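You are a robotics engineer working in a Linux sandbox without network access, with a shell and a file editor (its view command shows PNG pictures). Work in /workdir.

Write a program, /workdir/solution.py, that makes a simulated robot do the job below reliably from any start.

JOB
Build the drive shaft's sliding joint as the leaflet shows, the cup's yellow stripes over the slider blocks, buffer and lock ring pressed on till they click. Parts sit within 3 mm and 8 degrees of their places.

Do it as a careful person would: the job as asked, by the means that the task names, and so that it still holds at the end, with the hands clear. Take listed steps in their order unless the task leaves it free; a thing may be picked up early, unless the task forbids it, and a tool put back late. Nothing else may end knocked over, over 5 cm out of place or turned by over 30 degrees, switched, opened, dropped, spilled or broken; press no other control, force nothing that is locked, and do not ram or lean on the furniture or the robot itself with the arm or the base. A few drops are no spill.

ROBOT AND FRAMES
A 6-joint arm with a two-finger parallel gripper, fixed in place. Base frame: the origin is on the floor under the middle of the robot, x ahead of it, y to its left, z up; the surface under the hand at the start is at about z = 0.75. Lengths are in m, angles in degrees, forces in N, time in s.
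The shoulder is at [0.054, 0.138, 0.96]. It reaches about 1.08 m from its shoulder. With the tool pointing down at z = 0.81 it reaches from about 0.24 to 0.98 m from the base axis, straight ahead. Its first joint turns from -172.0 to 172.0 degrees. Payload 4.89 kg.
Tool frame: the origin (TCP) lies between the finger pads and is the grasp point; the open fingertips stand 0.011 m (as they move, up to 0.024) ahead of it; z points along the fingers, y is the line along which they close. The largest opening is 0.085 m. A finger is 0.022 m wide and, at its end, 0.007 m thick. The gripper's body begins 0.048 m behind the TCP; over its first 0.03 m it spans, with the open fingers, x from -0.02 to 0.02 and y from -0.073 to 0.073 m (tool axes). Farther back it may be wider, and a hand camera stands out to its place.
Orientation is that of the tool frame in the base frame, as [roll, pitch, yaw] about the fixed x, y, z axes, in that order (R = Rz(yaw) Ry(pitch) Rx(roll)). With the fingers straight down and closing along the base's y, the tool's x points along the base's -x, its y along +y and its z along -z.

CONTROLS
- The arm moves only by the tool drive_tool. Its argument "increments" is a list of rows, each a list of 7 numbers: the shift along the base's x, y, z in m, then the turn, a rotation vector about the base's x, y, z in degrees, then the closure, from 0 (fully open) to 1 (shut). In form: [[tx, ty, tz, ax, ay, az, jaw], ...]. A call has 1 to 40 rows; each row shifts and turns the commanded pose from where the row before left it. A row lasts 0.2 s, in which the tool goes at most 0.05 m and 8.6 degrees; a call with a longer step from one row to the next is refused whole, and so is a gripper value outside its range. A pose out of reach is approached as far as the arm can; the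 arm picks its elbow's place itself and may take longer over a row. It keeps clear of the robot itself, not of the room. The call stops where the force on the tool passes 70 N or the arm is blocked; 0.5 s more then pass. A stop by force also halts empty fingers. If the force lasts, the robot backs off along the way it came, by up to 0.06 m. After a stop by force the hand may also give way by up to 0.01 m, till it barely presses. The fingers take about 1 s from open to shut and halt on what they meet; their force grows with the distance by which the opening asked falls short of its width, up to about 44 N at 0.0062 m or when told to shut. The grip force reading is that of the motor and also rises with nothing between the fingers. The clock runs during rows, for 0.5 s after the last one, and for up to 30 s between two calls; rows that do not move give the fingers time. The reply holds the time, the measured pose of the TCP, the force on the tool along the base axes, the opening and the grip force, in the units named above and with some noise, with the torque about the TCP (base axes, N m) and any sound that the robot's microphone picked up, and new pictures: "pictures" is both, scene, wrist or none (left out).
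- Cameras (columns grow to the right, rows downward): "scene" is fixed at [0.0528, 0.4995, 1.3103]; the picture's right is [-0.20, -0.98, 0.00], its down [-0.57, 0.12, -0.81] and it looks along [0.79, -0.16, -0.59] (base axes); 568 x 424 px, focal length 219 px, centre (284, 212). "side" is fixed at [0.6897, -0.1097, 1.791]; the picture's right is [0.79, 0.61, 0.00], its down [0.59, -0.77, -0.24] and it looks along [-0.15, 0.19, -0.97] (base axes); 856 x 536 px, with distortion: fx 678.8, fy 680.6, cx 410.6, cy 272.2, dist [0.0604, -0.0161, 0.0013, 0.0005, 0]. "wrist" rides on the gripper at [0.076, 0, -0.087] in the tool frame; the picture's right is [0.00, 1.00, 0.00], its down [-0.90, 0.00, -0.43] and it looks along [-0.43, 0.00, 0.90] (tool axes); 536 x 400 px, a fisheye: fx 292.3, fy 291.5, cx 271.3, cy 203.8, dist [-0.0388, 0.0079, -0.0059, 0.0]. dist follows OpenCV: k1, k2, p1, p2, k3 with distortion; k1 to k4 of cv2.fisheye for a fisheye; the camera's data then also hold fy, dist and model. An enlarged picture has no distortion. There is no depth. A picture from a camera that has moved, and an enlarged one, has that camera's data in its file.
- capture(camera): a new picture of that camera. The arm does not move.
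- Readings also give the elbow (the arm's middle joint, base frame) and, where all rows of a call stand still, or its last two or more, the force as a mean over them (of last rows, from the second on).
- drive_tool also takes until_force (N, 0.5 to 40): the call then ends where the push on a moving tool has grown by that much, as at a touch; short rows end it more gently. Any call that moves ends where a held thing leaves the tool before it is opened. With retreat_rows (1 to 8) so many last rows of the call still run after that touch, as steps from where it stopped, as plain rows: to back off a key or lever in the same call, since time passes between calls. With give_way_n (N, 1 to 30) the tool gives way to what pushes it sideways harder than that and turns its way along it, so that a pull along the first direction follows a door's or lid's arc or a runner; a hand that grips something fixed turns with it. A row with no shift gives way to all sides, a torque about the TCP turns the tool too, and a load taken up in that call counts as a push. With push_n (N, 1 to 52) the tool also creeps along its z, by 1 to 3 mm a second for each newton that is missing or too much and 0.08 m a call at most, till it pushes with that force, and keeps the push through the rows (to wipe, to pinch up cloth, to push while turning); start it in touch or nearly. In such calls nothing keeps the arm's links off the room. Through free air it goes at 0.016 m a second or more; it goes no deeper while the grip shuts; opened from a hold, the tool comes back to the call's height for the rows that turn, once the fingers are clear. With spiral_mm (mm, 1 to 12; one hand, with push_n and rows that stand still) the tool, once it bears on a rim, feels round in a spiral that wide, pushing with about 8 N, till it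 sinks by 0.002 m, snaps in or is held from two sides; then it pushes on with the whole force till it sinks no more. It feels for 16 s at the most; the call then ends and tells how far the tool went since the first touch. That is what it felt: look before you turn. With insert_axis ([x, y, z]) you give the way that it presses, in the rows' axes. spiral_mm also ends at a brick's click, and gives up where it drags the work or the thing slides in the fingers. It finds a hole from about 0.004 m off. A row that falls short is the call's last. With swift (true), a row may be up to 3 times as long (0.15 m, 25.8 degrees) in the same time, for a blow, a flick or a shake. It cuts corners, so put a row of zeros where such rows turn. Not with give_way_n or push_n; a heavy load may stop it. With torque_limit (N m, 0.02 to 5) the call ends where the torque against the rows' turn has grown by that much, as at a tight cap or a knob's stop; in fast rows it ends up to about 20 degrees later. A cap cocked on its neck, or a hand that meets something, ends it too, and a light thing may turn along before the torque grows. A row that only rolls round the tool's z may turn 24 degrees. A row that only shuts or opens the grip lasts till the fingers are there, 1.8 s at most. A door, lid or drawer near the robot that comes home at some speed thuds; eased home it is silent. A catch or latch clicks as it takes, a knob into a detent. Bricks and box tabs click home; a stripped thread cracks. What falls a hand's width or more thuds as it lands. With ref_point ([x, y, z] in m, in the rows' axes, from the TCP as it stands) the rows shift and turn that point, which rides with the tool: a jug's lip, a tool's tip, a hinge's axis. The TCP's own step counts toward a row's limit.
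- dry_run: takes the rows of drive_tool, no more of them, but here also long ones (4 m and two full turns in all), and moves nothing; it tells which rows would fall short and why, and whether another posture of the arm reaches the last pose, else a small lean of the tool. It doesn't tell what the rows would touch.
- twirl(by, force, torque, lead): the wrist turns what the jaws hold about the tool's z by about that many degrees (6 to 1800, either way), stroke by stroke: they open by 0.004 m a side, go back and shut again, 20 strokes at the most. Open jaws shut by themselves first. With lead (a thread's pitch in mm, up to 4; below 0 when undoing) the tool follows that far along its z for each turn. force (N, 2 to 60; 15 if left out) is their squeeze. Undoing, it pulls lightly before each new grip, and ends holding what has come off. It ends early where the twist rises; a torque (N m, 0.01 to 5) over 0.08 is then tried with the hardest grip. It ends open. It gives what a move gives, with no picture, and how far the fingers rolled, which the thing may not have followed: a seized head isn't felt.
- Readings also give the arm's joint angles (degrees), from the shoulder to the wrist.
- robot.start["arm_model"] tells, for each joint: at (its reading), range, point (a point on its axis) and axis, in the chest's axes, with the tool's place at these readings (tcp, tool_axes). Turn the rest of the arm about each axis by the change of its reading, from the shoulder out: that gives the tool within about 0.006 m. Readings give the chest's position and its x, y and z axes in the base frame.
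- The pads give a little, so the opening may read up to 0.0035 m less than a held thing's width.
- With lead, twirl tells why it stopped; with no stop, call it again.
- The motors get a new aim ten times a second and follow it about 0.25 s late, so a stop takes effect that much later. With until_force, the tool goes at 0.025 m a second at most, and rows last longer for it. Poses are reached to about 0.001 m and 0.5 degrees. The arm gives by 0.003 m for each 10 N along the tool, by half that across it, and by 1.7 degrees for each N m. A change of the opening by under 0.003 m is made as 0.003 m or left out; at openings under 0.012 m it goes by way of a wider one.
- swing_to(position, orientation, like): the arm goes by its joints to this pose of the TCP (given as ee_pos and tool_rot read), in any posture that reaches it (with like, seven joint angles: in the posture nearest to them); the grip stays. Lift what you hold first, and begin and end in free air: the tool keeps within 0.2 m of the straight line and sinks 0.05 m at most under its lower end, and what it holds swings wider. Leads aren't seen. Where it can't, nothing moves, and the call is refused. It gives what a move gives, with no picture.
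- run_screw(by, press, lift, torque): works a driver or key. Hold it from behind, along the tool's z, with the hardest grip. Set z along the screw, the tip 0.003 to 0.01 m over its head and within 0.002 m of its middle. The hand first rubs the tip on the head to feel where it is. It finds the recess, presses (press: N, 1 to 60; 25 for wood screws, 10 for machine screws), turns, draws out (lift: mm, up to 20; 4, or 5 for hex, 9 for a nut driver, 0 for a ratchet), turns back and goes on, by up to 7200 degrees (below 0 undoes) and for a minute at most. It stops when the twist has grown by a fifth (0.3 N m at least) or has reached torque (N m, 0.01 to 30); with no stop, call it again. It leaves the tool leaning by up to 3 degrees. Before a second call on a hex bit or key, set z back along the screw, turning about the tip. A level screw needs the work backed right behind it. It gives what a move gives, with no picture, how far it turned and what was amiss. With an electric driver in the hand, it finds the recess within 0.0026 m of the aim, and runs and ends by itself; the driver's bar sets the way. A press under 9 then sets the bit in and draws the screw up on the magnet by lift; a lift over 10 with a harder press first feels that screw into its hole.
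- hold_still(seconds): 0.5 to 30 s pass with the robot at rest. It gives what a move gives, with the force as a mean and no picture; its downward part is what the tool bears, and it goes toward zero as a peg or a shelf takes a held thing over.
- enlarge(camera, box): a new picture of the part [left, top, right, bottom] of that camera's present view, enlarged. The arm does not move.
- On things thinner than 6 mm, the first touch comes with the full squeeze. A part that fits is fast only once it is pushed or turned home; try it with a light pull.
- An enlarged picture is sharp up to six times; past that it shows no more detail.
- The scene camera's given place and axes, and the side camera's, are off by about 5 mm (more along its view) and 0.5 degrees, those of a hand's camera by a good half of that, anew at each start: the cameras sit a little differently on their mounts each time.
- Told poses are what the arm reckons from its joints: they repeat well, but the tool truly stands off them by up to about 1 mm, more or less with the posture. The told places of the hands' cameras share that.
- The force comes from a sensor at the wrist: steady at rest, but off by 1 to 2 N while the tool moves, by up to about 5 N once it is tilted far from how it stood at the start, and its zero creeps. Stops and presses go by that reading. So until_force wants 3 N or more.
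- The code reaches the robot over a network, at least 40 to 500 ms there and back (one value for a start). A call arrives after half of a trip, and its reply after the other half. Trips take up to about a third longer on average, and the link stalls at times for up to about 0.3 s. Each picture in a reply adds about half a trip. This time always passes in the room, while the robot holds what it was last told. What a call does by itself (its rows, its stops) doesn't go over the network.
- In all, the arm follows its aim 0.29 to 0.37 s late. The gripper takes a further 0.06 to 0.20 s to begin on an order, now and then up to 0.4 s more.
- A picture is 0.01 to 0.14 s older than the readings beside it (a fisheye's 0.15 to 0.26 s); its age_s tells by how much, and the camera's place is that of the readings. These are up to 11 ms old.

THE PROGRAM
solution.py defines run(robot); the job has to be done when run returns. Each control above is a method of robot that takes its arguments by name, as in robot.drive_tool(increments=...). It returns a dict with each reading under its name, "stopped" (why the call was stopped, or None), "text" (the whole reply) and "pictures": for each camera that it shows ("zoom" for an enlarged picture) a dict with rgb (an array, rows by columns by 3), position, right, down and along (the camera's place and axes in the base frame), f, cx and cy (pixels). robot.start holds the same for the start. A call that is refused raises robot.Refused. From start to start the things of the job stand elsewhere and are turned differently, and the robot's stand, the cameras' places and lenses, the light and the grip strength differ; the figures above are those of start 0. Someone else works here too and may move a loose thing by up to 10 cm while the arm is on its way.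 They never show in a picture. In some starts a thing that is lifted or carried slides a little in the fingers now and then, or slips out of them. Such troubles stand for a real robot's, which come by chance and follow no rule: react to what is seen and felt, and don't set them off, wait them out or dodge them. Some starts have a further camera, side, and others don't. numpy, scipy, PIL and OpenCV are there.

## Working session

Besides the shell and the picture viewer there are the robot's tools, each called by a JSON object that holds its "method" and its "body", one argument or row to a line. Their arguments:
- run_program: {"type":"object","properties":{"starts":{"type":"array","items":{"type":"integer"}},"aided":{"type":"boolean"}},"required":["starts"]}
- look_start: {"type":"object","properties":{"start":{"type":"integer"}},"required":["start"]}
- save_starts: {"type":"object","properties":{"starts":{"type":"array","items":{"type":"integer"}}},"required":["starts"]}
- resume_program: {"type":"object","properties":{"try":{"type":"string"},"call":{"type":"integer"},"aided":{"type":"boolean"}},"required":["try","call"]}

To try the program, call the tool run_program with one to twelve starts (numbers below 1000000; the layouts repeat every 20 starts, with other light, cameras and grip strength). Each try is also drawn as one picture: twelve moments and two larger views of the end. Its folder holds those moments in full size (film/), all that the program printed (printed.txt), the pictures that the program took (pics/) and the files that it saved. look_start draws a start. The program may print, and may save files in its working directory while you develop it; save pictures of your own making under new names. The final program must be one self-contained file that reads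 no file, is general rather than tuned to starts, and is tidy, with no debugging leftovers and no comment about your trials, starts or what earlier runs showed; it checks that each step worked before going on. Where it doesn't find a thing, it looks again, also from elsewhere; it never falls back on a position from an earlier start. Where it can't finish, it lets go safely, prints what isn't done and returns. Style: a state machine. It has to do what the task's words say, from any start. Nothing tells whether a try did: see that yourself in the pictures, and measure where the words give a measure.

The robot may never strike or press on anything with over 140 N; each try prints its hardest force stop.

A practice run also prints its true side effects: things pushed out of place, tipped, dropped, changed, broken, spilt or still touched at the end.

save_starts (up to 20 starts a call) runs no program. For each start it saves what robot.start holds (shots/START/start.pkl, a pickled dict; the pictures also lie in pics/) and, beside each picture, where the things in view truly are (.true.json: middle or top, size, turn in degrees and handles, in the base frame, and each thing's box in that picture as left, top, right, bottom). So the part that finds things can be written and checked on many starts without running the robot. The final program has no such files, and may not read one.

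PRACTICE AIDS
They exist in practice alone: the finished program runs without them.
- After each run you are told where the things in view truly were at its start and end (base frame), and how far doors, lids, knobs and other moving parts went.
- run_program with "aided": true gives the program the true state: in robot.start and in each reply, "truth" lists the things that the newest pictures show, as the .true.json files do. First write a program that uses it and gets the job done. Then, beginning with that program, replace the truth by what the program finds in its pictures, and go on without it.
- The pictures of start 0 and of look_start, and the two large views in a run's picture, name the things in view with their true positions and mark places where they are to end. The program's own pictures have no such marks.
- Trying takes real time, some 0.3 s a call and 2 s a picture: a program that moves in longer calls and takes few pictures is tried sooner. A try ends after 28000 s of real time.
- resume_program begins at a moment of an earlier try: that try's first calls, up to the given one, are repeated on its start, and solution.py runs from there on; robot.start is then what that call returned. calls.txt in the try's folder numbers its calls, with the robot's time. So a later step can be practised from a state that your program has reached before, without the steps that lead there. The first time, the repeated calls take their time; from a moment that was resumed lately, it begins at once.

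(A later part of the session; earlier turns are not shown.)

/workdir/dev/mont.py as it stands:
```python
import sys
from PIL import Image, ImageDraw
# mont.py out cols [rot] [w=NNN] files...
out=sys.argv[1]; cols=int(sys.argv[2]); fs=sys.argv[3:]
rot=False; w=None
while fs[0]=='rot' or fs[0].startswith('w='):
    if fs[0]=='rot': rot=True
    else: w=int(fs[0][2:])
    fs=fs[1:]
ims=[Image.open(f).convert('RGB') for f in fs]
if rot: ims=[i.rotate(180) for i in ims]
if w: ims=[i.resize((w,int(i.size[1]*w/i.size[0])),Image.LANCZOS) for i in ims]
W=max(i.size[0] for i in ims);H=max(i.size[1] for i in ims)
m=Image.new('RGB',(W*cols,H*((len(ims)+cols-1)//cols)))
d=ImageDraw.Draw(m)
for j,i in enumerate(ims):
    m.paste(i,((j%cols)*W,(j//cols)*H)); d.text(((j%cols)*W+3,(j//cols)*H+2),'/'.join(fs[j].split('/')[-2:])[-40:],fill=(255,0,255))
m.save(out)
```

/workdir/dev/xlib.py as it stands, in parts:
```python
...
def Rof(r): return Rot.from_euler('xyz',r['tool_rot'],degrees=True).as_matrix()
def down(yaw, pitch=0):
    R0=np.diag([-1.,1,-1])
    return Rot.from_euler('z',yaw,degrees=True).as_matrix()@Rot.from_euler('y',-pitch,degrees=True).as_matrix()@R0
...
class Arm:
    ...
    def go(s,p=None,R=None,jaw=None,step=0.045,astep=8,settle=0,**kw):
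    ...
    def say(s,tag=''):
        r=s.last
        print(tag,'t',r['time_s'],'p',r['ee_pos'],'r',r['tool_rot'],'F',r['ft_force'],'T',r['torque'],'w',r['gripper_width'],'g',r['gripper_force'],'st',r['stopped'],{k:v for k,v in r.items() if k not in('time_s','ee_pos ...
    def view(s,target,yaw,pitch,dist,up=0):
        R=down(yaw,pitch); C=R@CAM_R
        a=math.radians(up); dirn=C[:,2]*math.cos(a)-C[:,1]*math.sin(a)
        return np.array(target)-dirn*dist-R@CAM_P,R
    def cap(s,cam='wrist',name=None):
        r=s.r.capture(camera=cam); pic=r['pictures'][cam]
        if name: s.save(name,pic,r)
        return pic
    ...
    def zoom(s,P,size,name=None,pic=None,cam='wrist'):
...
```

View /tmp/a.png

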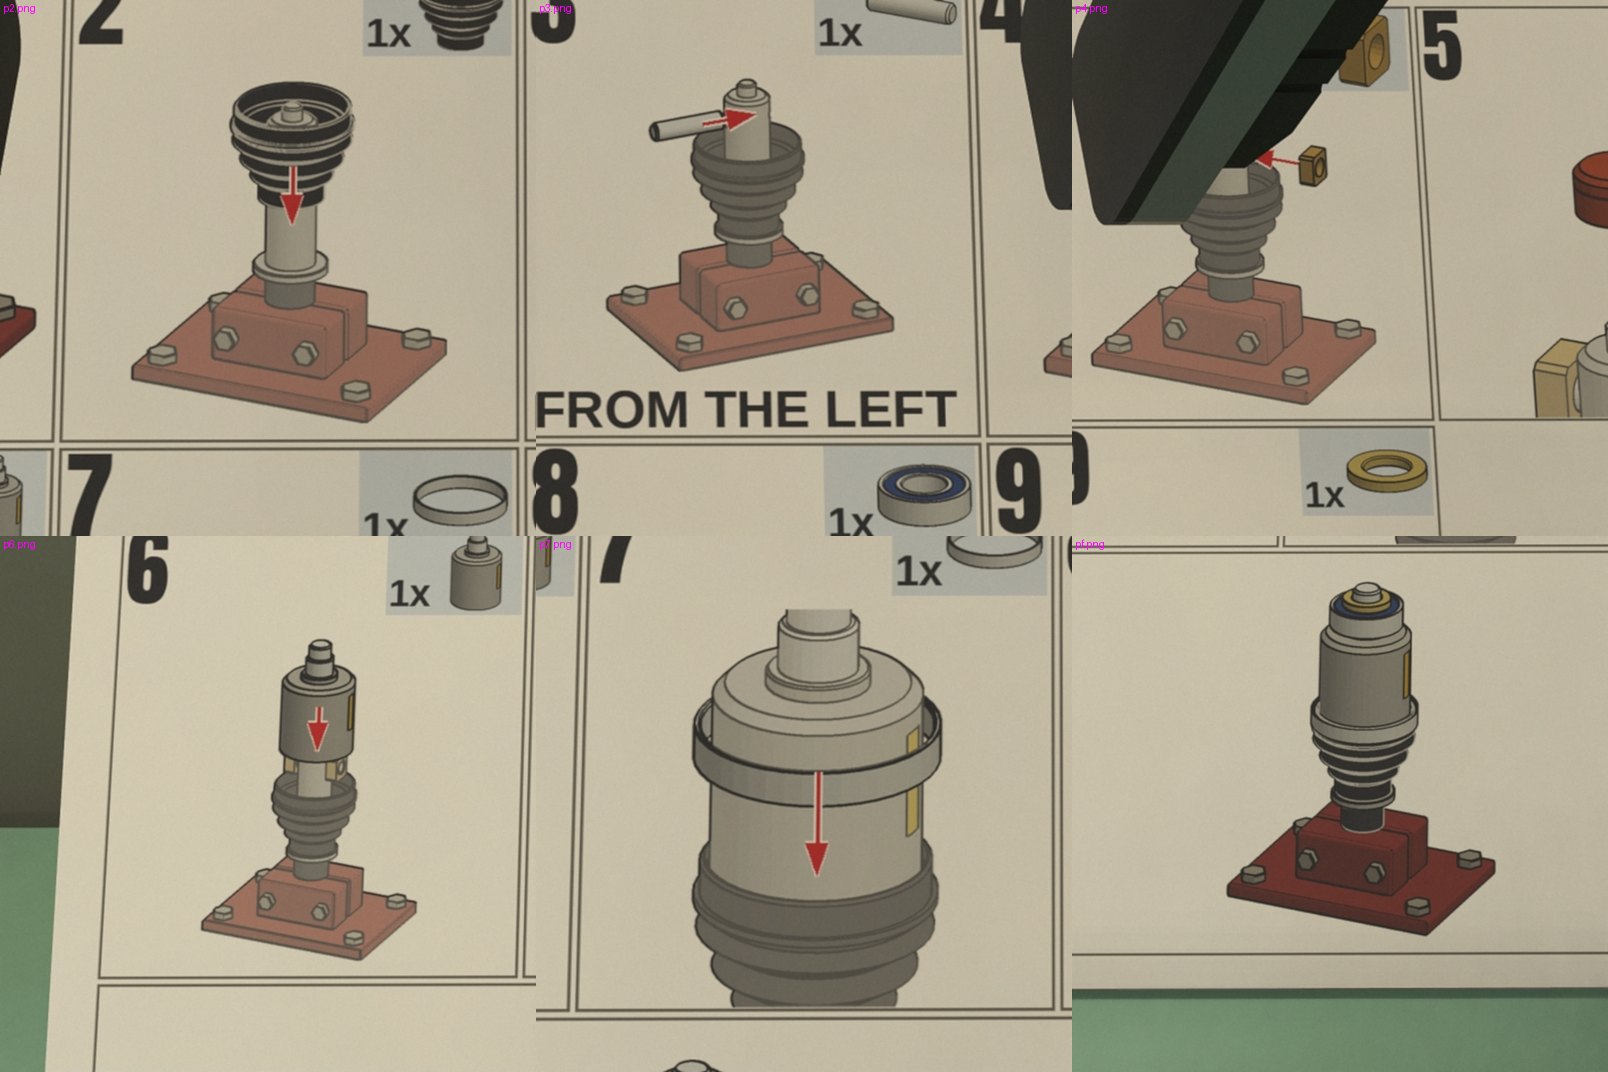

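View /tmp/b.png

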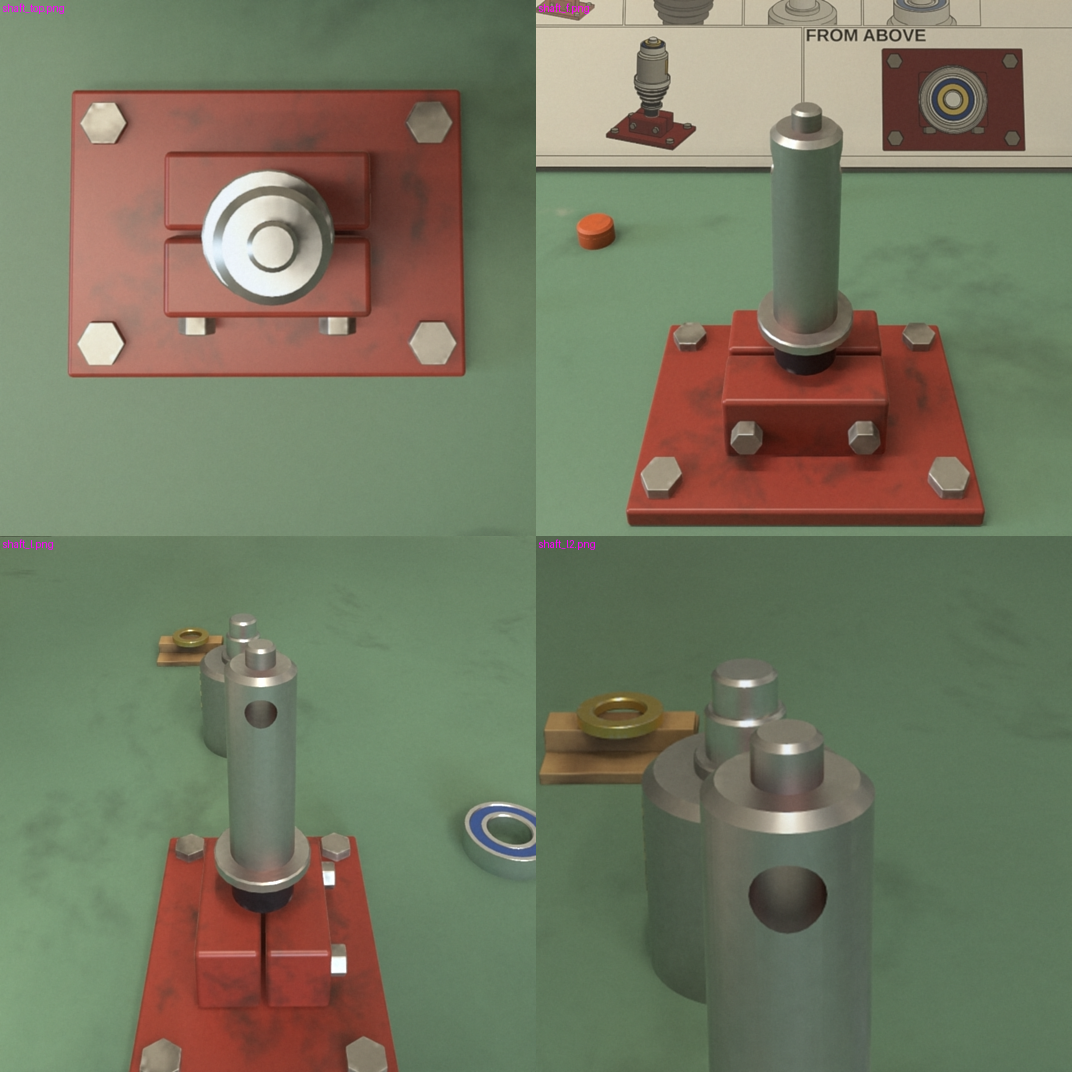

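View /tmp/c.png

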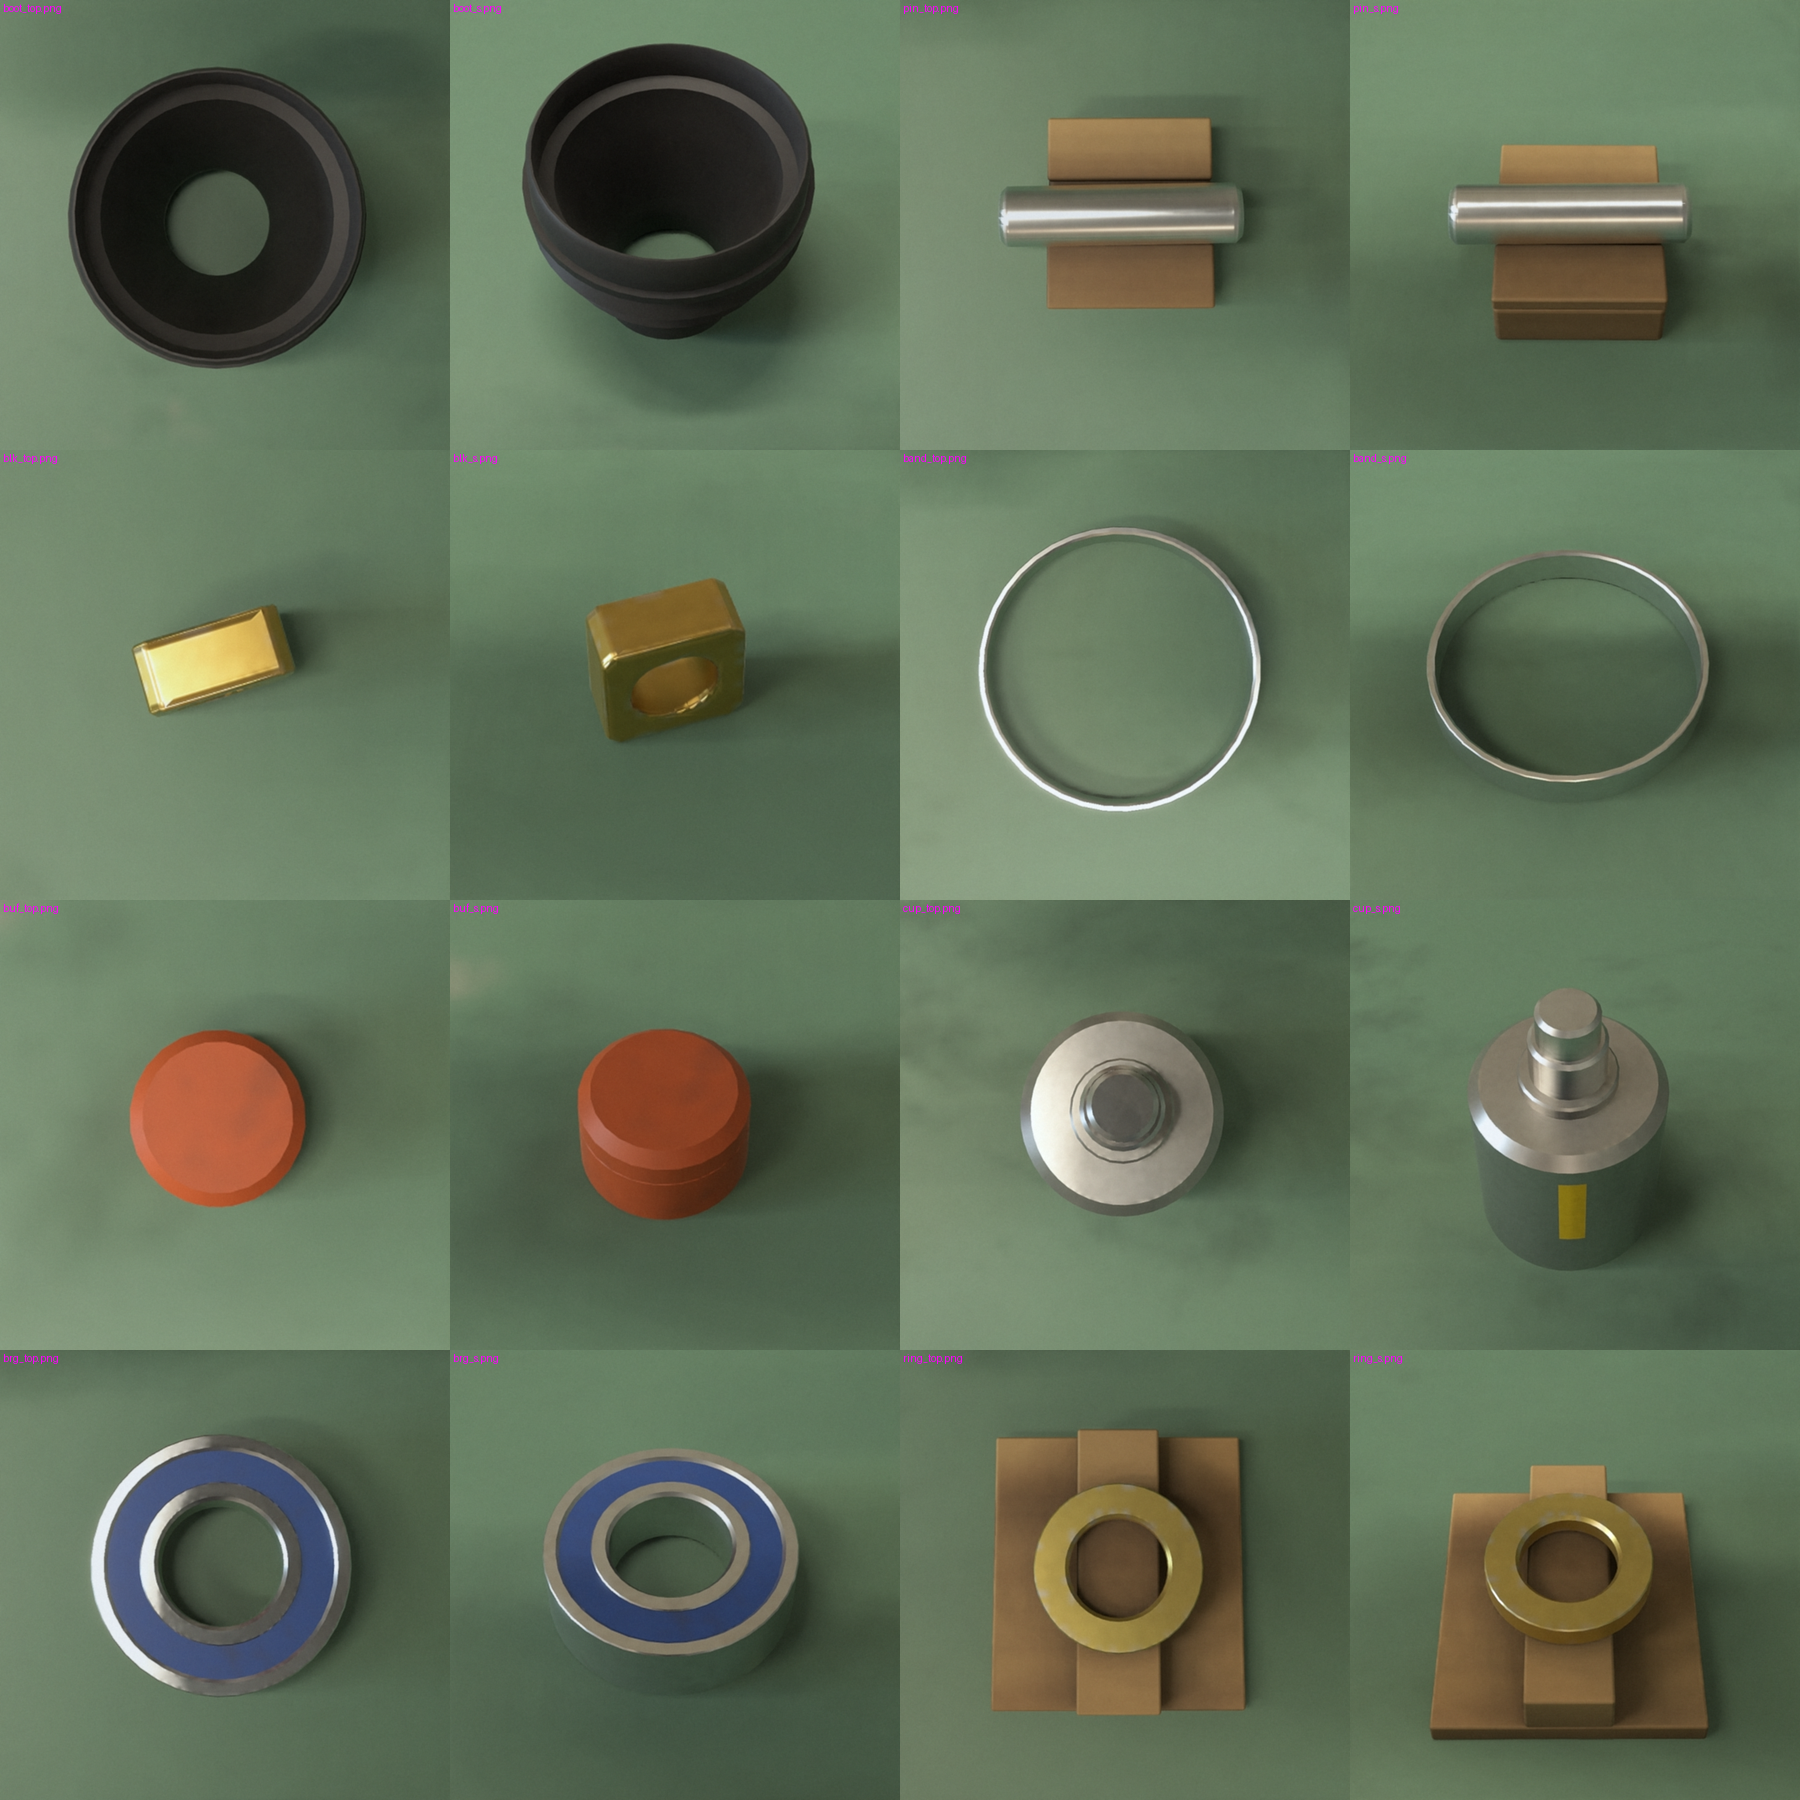

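```bash
cd /workdir; cat > /tmp/c.py <<'EOF'
import sys; sys.path.insert(0,'/workdir/dev')
from xlib import *
np.set_printoptions(precision=4,suppress=True,linewidth=170)
for i in range(0,20,2):
    s = pickle.load(open(f'shots/{i}/start.pkl','rb'))
    w=s['pictures']['wrist']; R=Rof(s)
    print(i,R.T@(w['position']-s['ee_pos']),R.T@w['along'],R.T@w['right'],w['f'],w['fy'],w['cx'],w['cy'],w['dist'],w['rgb'].shape, s['pictures']['scene']['f'])
for n in ['shaft_top','shaft_f','shaft_l','pin_top','pin_s','cup_s']:
    for sfx in ['_w','']:
        d=pickle.load(open(f'runs/004_start0/{n}{sfx}.pkl','rb')); w=d['pic']; R=Rot.from_euler('xyz',d['rot'],degrees=True).as_matrix()
        print(n+sfx,w['position'],R.T@(w['position']-d['ee']),R.T@w['along'],R.T@w['right'],w['f'],w.get('fy'),w['cx'],w['cy'],w['rgb'].shape)
EOF
python3 /tmp/c.py; cat runs/004_start0/calls.txt | head -30; ls -la --time-style=full-iso runs/004_start0 | sed -n '4,8p'
```

```text
0 [ 0.0767  0.001  -0.0862] [-0.4311  0.0002  0.9023] [0.0004 1.     0.    ] 292.3 291.5 271.3 203.8 [-0.0388  0.0079 -0.0059  0.    ] (400, 536, 3) 218.9
2 [ 0.0766 -0.0009 -0.0862] [-0.4303  0.0004  0.9027] [-0.0004  1.     -0.0007] 292.3 291.5 271.3 203.8 [-0.0388  0.0079 -0.0059  0.    ] (400, 536, 3) 268.3
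4 [ 0.0774 -0.0002 -0.0861] [-0.4302  0.      0.9028] [ 0.0001  1.     -0.0001] 292.3 291.5 271.3 203.8 [-0.0388  0.0079 -0.0059  0.    ] (400, 536, 3) 201.2
6 [ 0.0773  0.0001 -0.0863] [-0.4316  0.0001  0.9021] [0.002  1.     0.0009] 292.3 291.5 271.3 203.8 [-0.0388  0.0079 -0.0059  0.    ] (400, 536, 3) 291.6
8 [ 0.0762 -0.001  -0.0862] [-0.4313 -0.0015  0.9022] [-0.0006  1.      0.0014] 292.3 291.5 271.3 203.8 [-0.0388  0.0079 -0.0059  0.    ] (400, 536, 3) 221.6
10 [ 0.0758  0.001  -0.0863] [-0.4295  0.0001  0.903 ] [-0.0012  1.     -0.0007] 292.3 291.5 271.3 203.8 [-0.0388  0.0079 -0.0059  0.    ] (400, 536, 3) 257.8
12 [ 0.0776 -0.0004 -0.0861] [-0.4301 -0.0024  0.9027] [-0.0025  1.      0.0013] 292.3 291.5 271.3 203.8 [-0.0388  0.0079 -0.0059  0.    ] (400, 536, 3) 241.2
14 [ 0.077  -0.001  -0.0863] [-0.4293  0.001   0.9032] [-0.0007  1.     -0.0014] 292.3 291.5 271.3 203.8 [-0.0388  0.0079 -0.0059  0.    ] (400, 536, 3) 229.4
16 [ 0.0758 -0.001  -0.0864] [-0.4301 -0.001   0.9028] [-0.0005  1.      0.0009] 292.3 291.5 271.3 203.8 [-0.0388  0.0079 -0.0059  0.    ] (400, 536, 3) 220.8
18 [ 0.077  -0.0004 -0.0864] [-0.4311 -0.0013  0.9024] [-0.0008  1.      0.0011] 292.3 291.5 271.3 203.8 [-0.0388  0.0079 -0.0059  0.    ] (400, 536, 3) 242.6
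shaft_top_w [0.5871 0.0833 1.0988] [ 0.0769  0.0006 -0.0865] [-0.4313  0.      0.9021] [0.0004 1.     0.0002] 292.3 291.5 271.3 203.8 (400, 536, 3)
shaft_top [0.5871 0.0833 1.0988] [ 0.0769  0.0006 -0.0865] [-0.4313  0.      0.9021] [0.0004 1.     0.0002] 1087.1 None 277.2 430.2 (536, 536, 3)
shaft_f_w [0.384  0.0824 0.9819] [ 0.077   0.0006 -0.0868] [-0.4307  0.0003  0.9025] [ 0.0001  1.     -0.0002] 292.3 291.5 271.3 203.8 (400, 536, 3)
shaft_f [0.384  0.0824 0.9819] [ 0.077   0.0006 -0.0868] [-0.4307  0.0003  0.9025] [ 0.0001  1.     -0.0002] 679.3 None 270.2 437.1 (536, 536, 3)
shaft_l_w [0.5784 0.2759 0.9816] [ 0.0773 -0.0005 -0.0869] [-0.4309  0.0007  0.9024] [ 0.0004  1.     -0.0006] 292.3 291.5 271.3 203.8 (400, 536, 3)
shaft_l [0.5784 0.2759 0.9816] [ 0.0773 -0.0005 -0.0869] [-0.4309  0.0007  0.9024] [ 0.0004  1.     -0.0006] 680.5 None 270.1 435.7 (536, 536, 3)
pin_top_w [0.5203 0.3573 0.9346] [ 0.077   0.0009 -0.0859] [-0.4315 -0.0004  0.9022] [0.0008 1.     0.0008] 292.3 291.5 271.3 203.8 (400, 536, 3)
pin_top [0.5203 0.3573 0.9346] [ 0.077   0.0009 -0.0859] [-0.4315 -0.0004  0.9022] [0.0008 1.     0.0008] 1222.3 None 273.7 445.1 (536, 536, 3)
pin_s_w [0.4298 0.3572 0.9021] [ 0.0771  0.0008 -0.0864] [-0.4307  0.0001  0.9025] [0.0003 1.     0.0001] 292.3 291.5 271.3 203.8 (400, 536, 3)
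pin_s [0.4298 0.3572 0.9021] [ 0.0771  0.0008 -0.0864] [-0.4307  0.0001  0.9024] [0.0004 1.     0.    ] 1203.4 None 276.0 488.4 (536, 536, 3)
cup_s_w [ 0.4627 -0.0808  0.9691] [ 0.0768  0.0008 -0.0862] [-0.4316  0.0002  0.9021] [0.0005 1.     0.0001] 292.3 291.5 271.3 203.8 (400, 536, 3)
cup_s [ 0.4626 -0.0808  0.9691] [ 0.0769  0.0008 -0.0863] [-0.4316  0.0001  0.9021] [0.0005 1.     0.0001] 975.6 None 280.5 454.4 (536, 536, 3)
1 2.5 s drive_tool
2 2.8 s capture
3 3.1 s enlarge
4 3.6 s enlarge
5 4.1 s enlarge
6 4.5 s enlarge
7 5.2 s enlarge
8 5.7 s enlarge
9 7.0 s drive_tool
10 9.4 s drive_tool
11 11.4 s drive_tool
12 11.6 s capture
13 12.0 s enlarge
14 13.3 s drive_tool
15 15.7 s drive_tool
16 17.6 s drive_tool
17 17.8 s capture
18 18.2 s enlarge
19 19.5 s drive_tool
20 22.7 s drive_tool
21 24.7 s drive_tool
22 24.9 s capture
23 25.4 s enlarge
24 25.8 s capture
25 26.1 s enlarge
26 27.5 s drive_tool
27 30.9 s drive_tool
28 33.3 s drive_tool
29 33.4 s capture
30 33.9 s enlarge
-rw-r--r-- 1 agent agent  864294 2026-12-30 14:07:08.241529040 +0000 band_s.pkl
-rw-r--r-- 1 agent agent  292750 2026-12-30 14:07:08.235740353 +0000 band_s.png
-rw-r--r-- 1 agent agent  645707 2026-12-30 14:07:06.847794809 +0000 band_s_w.pkl
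-rw-r--r-- 1 agent agent  246532 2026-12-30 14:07:06.843740415 +0000 band_s_w.png
-rw-r--r-- 1 agent agent  864294 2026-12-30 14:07:03.221326907 +0000 band_top.pkl
```

```bash
cd /workdir
cat > dev/e3.py <<'EOF'
def run(robot):
    a=Arm(robot)
    T={}
    for t in robot.start['truth']: T.setdefault(t['name'],[]).append(t)
    pin=T['cross pin'][0]['centre'] if 'cross pin' in T else [0.531,0.305,0]
    S=np.array([pin[0]+0.048,pin[1]-0.274,0.875])
    i=0
    for yaw,pitch,dist,up in [(0,0,.16,0),(0,0,.24,0),(0,-25,.2,0),(0,25,.2,0),(-45,0,.16,0),(-90,0,.16,0),(-90,0,.24,0),(-90,25,.2,0),(-135,0,.16,0),(0,0,.16,0),(45,0,.16,0),(90,0,.16,0),(90,0,.24,0),(90,25,.2,0),(135,0,.16,0),(0,0,.2,25)]:
        p,R=a.view(S,yaw,pitch,dist,up=up)
        p[2]=max(p[2],0.92)
        a.go(p,R,settle=5); a.say(str(i))
        pic=a.cap(name=f'c{i:02d}_w'); a.zoom(S,0.06,f'c{i:02d}_t',pic); a.zoom(S-[0,0,0.08],0.19,f'c{i:02d}_f',pic); i+=1
    a.go([a.p[0],a.p[1],1.05],down(0))
    for j,w in enumerate([0.3,0.6,0.8,0.88,1.0]):
        a.go(jaw=w,settle=4); a.say('jaw'); a.cap(name=f'j{j}')
        a.r.enlarge(camera='scene',box=[300,80,440,200])
EOF
cat dev/xlib.py dev/e3.py > solution.py
```

```text
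(no output)
```

{"method": "run_program", "body": {
  "starts": [0,9],
  "aided": true
}}

```text
start 0: the program ran to its end; ended at 87 s after 80 calls; force stops 0; side effects: none; picture: runs/005_start0/film.png
truly, at the start (base frame, m): rubber boot middle [0.375, 0.139, 0.775], turned 18.0 degrees; cross pin middle [0.529, 0.357, 0.765], turned -89.0 degrees; slider block middle [0.638, 0.255, 0.758], turned 17.0 degrees; slider block middle [0.74, 0.083, 0.758], turned -155.0 degrees; striped drive cup middle [0.591, -0.082, 0.79], turned 2.0 degrees; boot band middle [0.645, 0.4, 0.754], turned -159.0 degrees; stub bearing middle [0.461, 0.02, 0.756], turned 88.0 degrees; end buffer middle [0.7, 0.197, 0.756], turned -51.0 degrees; lock ring middle [0.635, -0.2, 0.764], turned -90.0 degrees; drive shaft leaflet middle [0.869, 0.08, 0.883], turned -90.0 degrees
truly, at the end (base frame, m): rubber boot middle [0.375, 0.139, 0.775], turned 18.0 degrees; cross pin middle [0.529, 0.357, 0.765], turned -89.0 degrees; slider block middle [0.638, 0.255, 0.758], turned 17.0 degrees; slider block middle [0.74, 0.083, 0.758], turned -155.0 degrees; striped drive cup middle [0.591, -0.082, 0.79], turned 2.0 degrees; boot band middle [0.645, 0.4, 0.754], turned -159.0 degrees; stub bearing middle [0.461, 0.02, 0.756], turned 88.0 degrees; end buffer middle [0.7, 0.197, 0.756], turned -51.0 degrees; lock ring middle [0.635, -0.2, 0.764], turned -90.0 degrees; drive shaft leaflet middle [0.869, 0.08, 0.883], turned -90.0 degrees
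 about the tool's z of": [180.0, -170.0]}
10 t 47.2 p [0.5812, 0.0883, 0.933] r [179.8, 0.3, -134.9] F [-0.8, 0.1, 0.2] T [0.0, -0.09, 0.0] w 0.0853 g 0.0 st None {'mean force': [-0.87, -0.02, 0.36], "joints allow a turn about the tool's z of": [220.0, -120.0]}
11 t 51.6 p [0.5772, 0.0892, 0.9323] r [179.9, 0.0, -90.1] F [-0.4, -0.5, 0.0] T [0.08, -0.04, -0.03] w 0.0853 g 0.0 st None {'mean force': [-0.56, -0.58, 0.33], "joints allow a turn about the tool's z of": [270.0, -80.0]}
12 t 55.1 p [0.5769, 0.0562, 1.0043] r [179.9, 0.0, -90.1] F [-1.3, -0.3, 0.5] T [0.06, -0.13, -0.02] w 0.0853 g 0.1 st None {'mean force': [-1.12, -0.37, 0.65], "joints allow a turn about the tool's z of": [270.0, -70.0]}
13 t 59.0 p [0.5771, 0.0338, 0.9558] r [-179.6, 24.9, -89.9] F [-0.7, -0.2, 0.4] T [0.05, -0.04, -0.02] w 0.0853 g 0.0 st None {'mean force': [-0.6, -0.24, 0.62], "joints allow a turn about the tool's z of": [290.0, -60.0]}
14 t 63.6 p [0.5725, 0.0878, 0.9326] r [179.9, 0.3, -45.0] F [-0.3, -0.8, 0.5] T [0.13, -0.02, 0.0] w 0.0853 g 0.1 st None {'mean force': [-0.27, -0.85, 0.24], "joints allow a turn about the tool's z of": [310.0, -30.0]}
15 t 70.3 p [0.6505, 0.0827, 0.9888] r [179.8, -0.3, -179.8] F [-1.0, -0.3, 0.1] T [0.05, -0.09, -0.01] w 0.0853 g 0.1 st None {'mean force': [-0.8, -0.31, 0.13], "joints allow a turn about the tool's z of": [180.0, -170.0]}
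jaw t 75.2 p [0.6501, 0.0827, 1.0501] r [-179.7, 0.0, 179.7] F [-0.5, -0.2, 0.4] T [0.05, -0.04, -0.02] w 0.0592 g 0.0 st None {'mean force': [-0.67, -0.32, 0.25], "joints allow a turn about the tool's z of": [180.0, -170.0]}
jaw t 78.1 p [0.6501, 0.0827, 1.0501] r [-179.7, 0.0, 179.7] F [-0.8, -0.1, 0.3] T [0.05, -0.08, 0.0] w 0.0344 g 0.0 st None {'mean force': [-0.7, -0.32, 0.26], "joints allow a turn about the tool's z of": [180.0, -170.0]}
jaw t 81.0 p [0.6501, 0.0827, 1.0501] r [-179.7, 0.0, 179.7] F [-0.7, -0.5, 0.3] T [0.1, -0.07, -0.02] w 0.0172 g 0.0 st None {'mean force': [-0.73, -0.29, 0.27], "joints allow a turn about the tool's z of": [180.0, -170.0]}
jaw t 83.7 p [0.6501, 0.0827, 1.0501] r [-179.7, 0.0, 179.7] F [-0.8, -0.1, 0.1] T [0.04, -0.07, -0.02] w 0.0105 g 0.1 st None {'mean force': [-0.72, -0.27, 0.29], "joints allow a turn about the tool's z of": [180.0, -170.0]}
jaw t 86.4 p [0.65, 0.0827, 1.0501] r [-179.7, 0.0, 179.7] F [-0.7, -0.3, 0.3] T [0.07, -0.08, -0.02] w 0.0 g 32.4 st None {'mean force': [-0.68, -0.29, 0.28], "joints allow a turn about the tool's z of": [180.0, -170.0]}

start 9: the program ran to its end; ended at 94 s after 80 calls; force stops 0; side effects: none; picture: runs/005_start9/film.png
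truly, at the start (base frame, m): rubber boot middle [0.451, 0.065, 0.775], turned 178.0 degrees; cross pin middle [0.531, 0.305, 0.765], turned -90.0 degrees; slider block middle [0.609, 0.119, 0.758], turned -39.0 degrees; slider block middle [0.661, 0.341, 0.758], turned -148.0 degrees; striped drive cup middle [0.7, 0.048, 0.79], turned 52.0 degrees; boot band middle [0.715, 0.204, 0.754], turned -170.0 degrees; stub bearing middle [0.511, -0.111, 0.756], turned 173.0 degrees; end buffer middle [0.663, -0.127, 0.756], turned 38.0 degrees; lock ring middle [0.635, -0.25, 0.764], turned -90.0 degrees; drive shaft leaflet middle [0.869, 0.03, 0.883], turned -90.0 degrees
truly, at the end (base frame, m): rubber boot middle [0.451, 0.065, 0.775], turned 178.0 degrees; cross pin middle [0.531, 0.305, 0.765], turned -90.0 degrees; slider block middle [0.609, 0.119, 0.758], turned -39.0 degrees; slider block middle [0.661, 0.341, 0.758], turned -148.0 degrees; striped drive cup middle [0.7, 0.048, 0.79], turned 52.0 degrees; boot band middle [0.715, 0.204, 0.754], turned -170.0 degrees; stub bearing middle [0.511, -0.111, 0.756], turned 173.0 degrees; end buffer middle [0.663, -0.127, 0.756], turned 38.0 degrees; lock ring middle [0.635, -0.25, 0.764], turned -90.0 degrees; drive shaft leaflet middle [0.869, 0.03, 0.883], turned -90.0 degrees
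ow a turn about the tool's z of": [180.0, -160.0]}
10 t 50.7 p [0.5837, 0.0366, 0.9329] r [-179.9, 0.1, -135.1] F [0.4, -0.2, 0.6] T [0.04, 0.04, 0.0] w 0.0851 g 0.1 st None {'mean force': [0.3, -0.58, 0.37], "joints allow a turn about the tool's z of": [230.0, -120.0]}
11 t 55.4 p [0.5794, 0.0372, 0.9322] r [179.7, 0.0, -90.1] F [0.8, -0.7, 0.2] T [0.11, 0.1, 0.0] w 0.0851 g 0.0 st None {'mean force': [0.53, -0.22, 0.34], "joints allow a turn about the tool's z of": [270.0, -70.0]}
12 t 59.2 p [0.5789, 0.0044, 1.0041] r [-179.9, -0.3, -89.6] F [-0.1, -0.1, 0.4] T [0.04, -0.01, -0.01] w 0.0851 g 0.1 st None {'mean force': [-0.45, -0.33, 0.71], "joints allow a turn about the tool's z of": [280.0, -70.0]}
13 t 63.5 p [0.5793, -0.0181, 0.9558] r [179.8, 24.9, -90.1] F [0.7, 0.1, 0.6] T [-0.03, 0.1, 0.04] w 0.0851 g 0.0 st None {'mean force': [0.49, 0.36, 0.56], "joints allow a turn about the tool's z of": [290.0, -50.0]}
14 t 68.3 p [0.5737, 0.0359, 0.9328] r [-179.6, 0.3, -45.0] F [0.2, -0.5, 0.8] T [0.08, 0.01, 0.01] w 0.0851 g 0.1 st None {'mean force': [0.19, -0.65, 0.59], "joints allow a turn about the tool's z of": [320.0, -20.0]}
15 t 75.2 p [0.6531, 0.0305, 0.9868] r [179.5, 0.0, -179.9] F [-0.7, -0.3, 0.3] T [0.03, -0.1, 0.0] w 0.0851 g 0.0 st None {'mean force': [-0.49, -0.27, 0.16], "joints allow a turn about the tool's z of": [180.0, -160.0]}
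jaw t 80.4 p [0.6532, 0.0307, 1.0502] r [179.9, -0.2, 179.6] F [-0.2, -0.7, 0.5] T [0.1, -0.03, -0.02] w 0.0593 g 0.0 st None {'mean force': [-0.39, -0.36, 0.22], "joints allow a turn about the tool's z of": [180.0, -160.0]}
jaw t 83.5 p [0.6532, 0.0307, 1.0502] r [179.9, -0.2, 179.6] F [-0.4, -0.3, 0.5] T [0.04, -0.06, -0.02] w 0.0344 g 0.1 st None {'mean force': [-0.38, -0.34, 0.24], "joints allow a turn about the tool's z of": [180.0, -160.0]}
jaw t 86.7 p [0.6532, 0.0307, 1.0502] r [179.9, -0.2, 179.6] F [-0.2, -0.3, 0.3] T [0.04, -0.02, -0.01] w 0.0173 g 0.1 st None {'mean force': [-0.4, -0.33, 0.29], "joints allow a turn about the tool's z of": [180.0, -160.0]}
jaw t 89.7 p [0.6532, 0.0307, 1.0502] r [179.9, -0.2, 179.6] F [-0.2, -0.3, 0.4] T [0.03, -0.04, -0.01] w 0.0104 g 0.0 st None {'mean force': [-0.45, -0.33, 0.32], "joints allow a turn about the tool's z of": [180.0, -160.0]}
jaw t 92.6 p [0.6532, 0.0307, 1.0502] r [179.9, -0.2, 179.6] F [-0.1, -0.4, 0.3] T [0.05, -0.02, -0.01] w 0.0 g 32.3 st None {'mean force': [-0.39, -0.32, 0.27], "joints allow a turn about the tool's z of": [180.0, -160.0]}
```

```bash
cd /workdir/runs/005_start9; python3 ../../dev/mont.py /tmp/a.png 4 w=400 c00_w.png c00_t.png c00_f.png c02_t.png c05_t.png c05_f.png c07_t.png c11_t.png j1.png j2.png j3.png j4.png
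```

```text
(no output)
```

View /tmp/a.png

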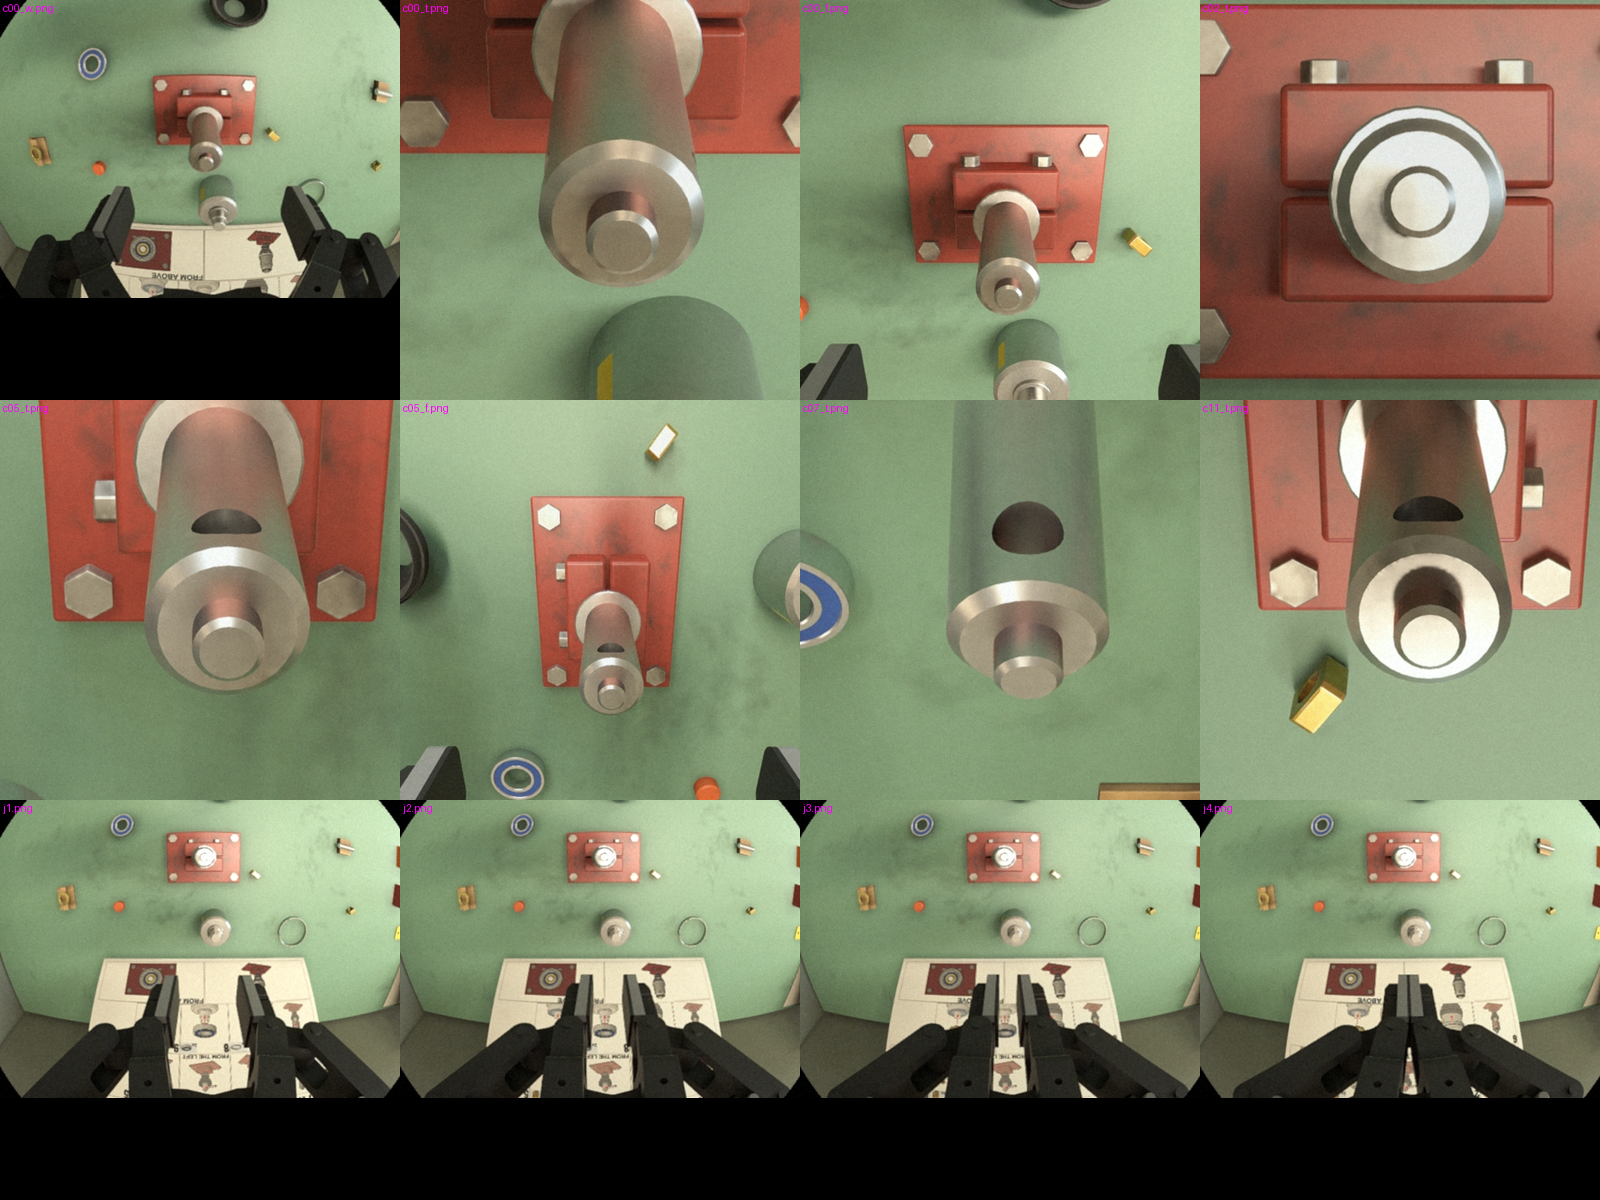

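```bash
cd /workdir; cat > dev/fit.py <<'EOF'
import numpy as np, cv2, pickle, math
from scipy.spatial.transform import Rotation as Rot
from scipy.optimize import least_squares
from PIL import Image
np.set_printoptions(precision=3,suppress=True,linewidth=190)
Z=np.array([0,0,1.])
def rv(v): return cv2.Rodrigues(np.asarray(v,float))[0]
def rz(a): c,s=math.cos(a),math.sin(a); return np.array([[c,-s,0],[s,c,0],[0,0,1.]])
class View:
    def __init__(s,pic,blur=0.8):
        s.pic=pic; s.rgb=pic['rgb']
        s.img=cv2.GaussianBlur(np.sqrt(pic['rgb'].astype(np.float32)+4)*16,(0,0),blur)
        s.p0=np.array(pic['position'],float); R=np.stack([pic['right'],pic['down'],pic['along']],1)
        u,_,v=np.linalg.svd(R); s.R0=u@v; s.f=pic['f']; s.c=np.array([pic['cx'],pic['cy']]); s.mount(np.zeros(6))
    def mount(s,m): s.p=s.p0+s.R0@m[:3]; s.R=s.R0@rv(m[3:])
    def proj(s,P):
        d=(P-s.p)@s.R; return s.c+s.f*d[...,:2]/d[...,2:]
    def ray(s,uv):
        uv=np.asarray(uv,float); d=np.concatenate([(uv-s.c)/s.f,np.ones(uv.shape[:-1]+(1,))],-1)@s.R.T; return d
    def plane(s,uv,z):
        d=s.ray(uv); return s.p+d*((z-s.p[2])/d[...,2:])
def load(f): return View(pickle.load(open(f,'rb'))['pic'])
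def circle(r,z,n=48,a0=0,a1=2*np.pi):
    a=a0+(a1-a0)*(np.arange(n)+.5)/n; c,s=np.cos(a),np.sin(a)
    return np.stack([r*c,r*s,z+0*a],1),np.stack([-s,c,0*a],1)
def line(a,b,n=12):
    a,b=np.array(a,float),np.array(b,float); t=((np.arange(n)+.5)/n)[:,None]
    return a+(b-a)*t,np.tile((b-a)/np.linalg.norm(b-a),(n,1))
def sides(r,z0,z1,eye,n=10):
    d=math.hypot(eye[0],eye[1]); b=math.atan2(eye[1],eye[0]); w=math.acos(min(r/d,1))
    return join([line([r*math.cos(b+k*w),r*math.sin(b+k*w),z0],[r*math.cos(b+k*w),r*math.sin(b+k*w),z1],n) for k in(-1,1)])
def join(L): return np.concatenate([l[0] for l in L]),np.concatenate([l[1] for l in L])
def profile(v,P,T,k):
    uv=v.proj(P); t=v.proj(P+1e-4*T)-uv; t/=np.linalg.norm(t,axis=1,keepdims=True)+1e-12; n=np.stack([-t[:,1],t[:,0]],1)
    s=np.arange(-k-1,k+1.01,0.5)
    acc=0
    for o in(-2,0,2):
        q=(uv[:,None]+n[:,None]*s[None,:,None]+t[:,None]*o-0.5+PIX).astype(np.float32)
        acc=acc+cv2.remap(v.img,q[...,0],q[...,1],cv2.INTER_LINEAR,borderMode=cv2.BORDER_REPLICATE)
    g=np.linalg.norm(acc[:,2:]-acc[:,:-2],axis=2)/3
    H,W=v.img.shape[:2]; ok=(uv[:,0]>3)&(uv[:,0]<W-4)&(uv[:,1]>3)&(uv[:,1]<H-4)
    return uv,n,s[1:-1],g*ok[:,None]
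PIX=0.0
def edges(v,P,T,k,thr=3):
    uv,n,s,g=profile(v,P,T,k)
    pk=(g[:,1:-1]>=g[:,:-2])&(g[:,1:-1]>g[:,2:])
    sc=np.sqrt(g[:,1:-1])*pk*np.exp(-0.5*(s[1:-1]/(0.7*k))**2)
    j=sc.argmax(1)+1; i=np.arange(len(j)); a,b,c=g[i,j-1],g[i,j],g[i,j+1]
    off=s[j]+0.25*(a-c)/np.minimum(a-2*b+c,-1e-6)
    w=np.where(sc.max(1)>0,np.clip((b-thr)/6,0,1),0)
    return uv+n*np.where(w>0,off,0)[:,None],n,w
def draw(v,P,sc=1,col=(255,0,255)):
    im=cv2.resize(v.rgb,None,fx=sc,fy=sc,interpolation=cv2.INTER_CUBIC)
    for u in (v.proj(P)+PIX)*sc-0.5:
        if np.all(np.abs(u)<5000): cv2.circle(im,(int(u[0]*16),int(u[1]*16)),14,col,-1,cv2.LINE_AA,4)
    return im
def fit(views,model,x0,prior,ks=(12,8,5,3,2),scale=0.7):
    """model(x,i)->(P,T) for view i; may set the mount"""
    x=np.array(x0,float); x0=x.copy(); prior=np.array(prior,float)
    for k in ks:
        E=[edges(v,*model(x,i),k) for i,v in enumerate(views)]
        def res(d):
            xx=x0+d*prior
            out=[]
            for i,v in enumerate(views):
                P=model(xx,i)[0]
                out.append(((v.proj(P)-E[i][0])*E[i][1]).sum(1)*E[i][2])
            return np.concatenate(out)
        d=(x-x0)/prior
        for it in range(3):
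            r=res(d); J=np.stack([(res(d+1e-3*e)-r)/1e-3 for e in np.eye(len(d))],1)
            for _ in range(3):
                w=1/(1+((r if _==0 else r+J@st)/max(scale,k/4))**2)
                st=-np.linalg.solve(J.T@(J*w[:,None])+np.eye(len(d)),J.T@(w*r)+d)
            d=d+st
        x=x0+d*prior
    r=res(d); w=np.concatenate([e[2] for e in E])
    return x,dict(good=np.mean((w>0.3)&(np.abs(r)<1.0*w)),rms=np.sqrt(np.mean(r[w>.5]**2)),sd=np.sqrt(np.diag(np.linalg.inv(J.T@J+np.eye(len(d)))))*prior)
def tri(vs,uvs):
    A=0;b=0
    for v,u in zip(vs,uvs):
        d=v.ray(u); d/=np.linalg.norm(d); M=np.eye(3)-np.outer(d,d); A=A+M; b=b+M@v.p
    return np.linalg.solve(A,b)
EOF
cat > /tmp/t.py <<'EOF'
import sys; sys.path.insert(0,'/workdir/dev')
from fit import *
D='runs/005_start9/'
k=536/400
vs=[load(D+f'c{i:02d}_t.pkl') for i in (0,2,5,7,11)]
uv=[(623-400,243),(1420-1200,201),(228,653-400),(1028-800,683-400),(1430-1200,641-400)]
top=tri(vs,np.array(uv)*k); print('spigot top',top*1000, [v.proj(top)/k for v in vs])
v=vs[1]; sc=np.linalg.norm(v.p-top)/v.f*k*1000; print('mm/px',sc,'spigot',72*sc,60*sc,'shaft',168*sc*1.04,140*sc*1.03)
vs=[load(D+f'c{i:02d}_f.pkl') for i in (0,5)]
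for a,b in [((1108-800,125),(531-400,497-400)),((1098-800,262),(684-400,497-400)),((1088-800,145),(549-400,517-400))]:
    print(tri(vs,np.array([a,b])*k)*1000-top*1000)
print(vs[0].plane(np.array([[904-800,125],[916-800,262]])*k,0.758)*1000-top*1000)
v=load(D+'c07_t.pkl'); 
for u in [(228,501-400),(228,554-400),(228,580-400),(228,594-400)]:
    d=v.ray(np.array(u)*k); t=(top[1]+0.012-v.p[1])/d[1]; print((v.p+t*d-top)*1000)
EOF
python3 /tmp/t.py
```

```text
spigot top [579.44   32.02  890.377] [array([209.897, 251.58 ]), array([208.797, 207.713]), array([206.906, 241.658]), array([204.77 , 278.644]), array([199.664, 254.832])]
mm/px 0.14105170432198214 spigot 10.155722711182714 8.463102259318928 shaft 24.644553779136718 20.339655763229825
[ -45.227   63.986 -141.309]
[  45.628   64.826 -132.551]
[ -34.016   52.428 -138.444]
[[ -47.939  -59.776 -132.377]
 [  42.575  -60.641 -132.377]]
[  3.586  12.    -24.143]
[  3.412  12.    -13.549]
[ 3.331 12.    -8.616]
[ 3.289 12.    -6.028]
```

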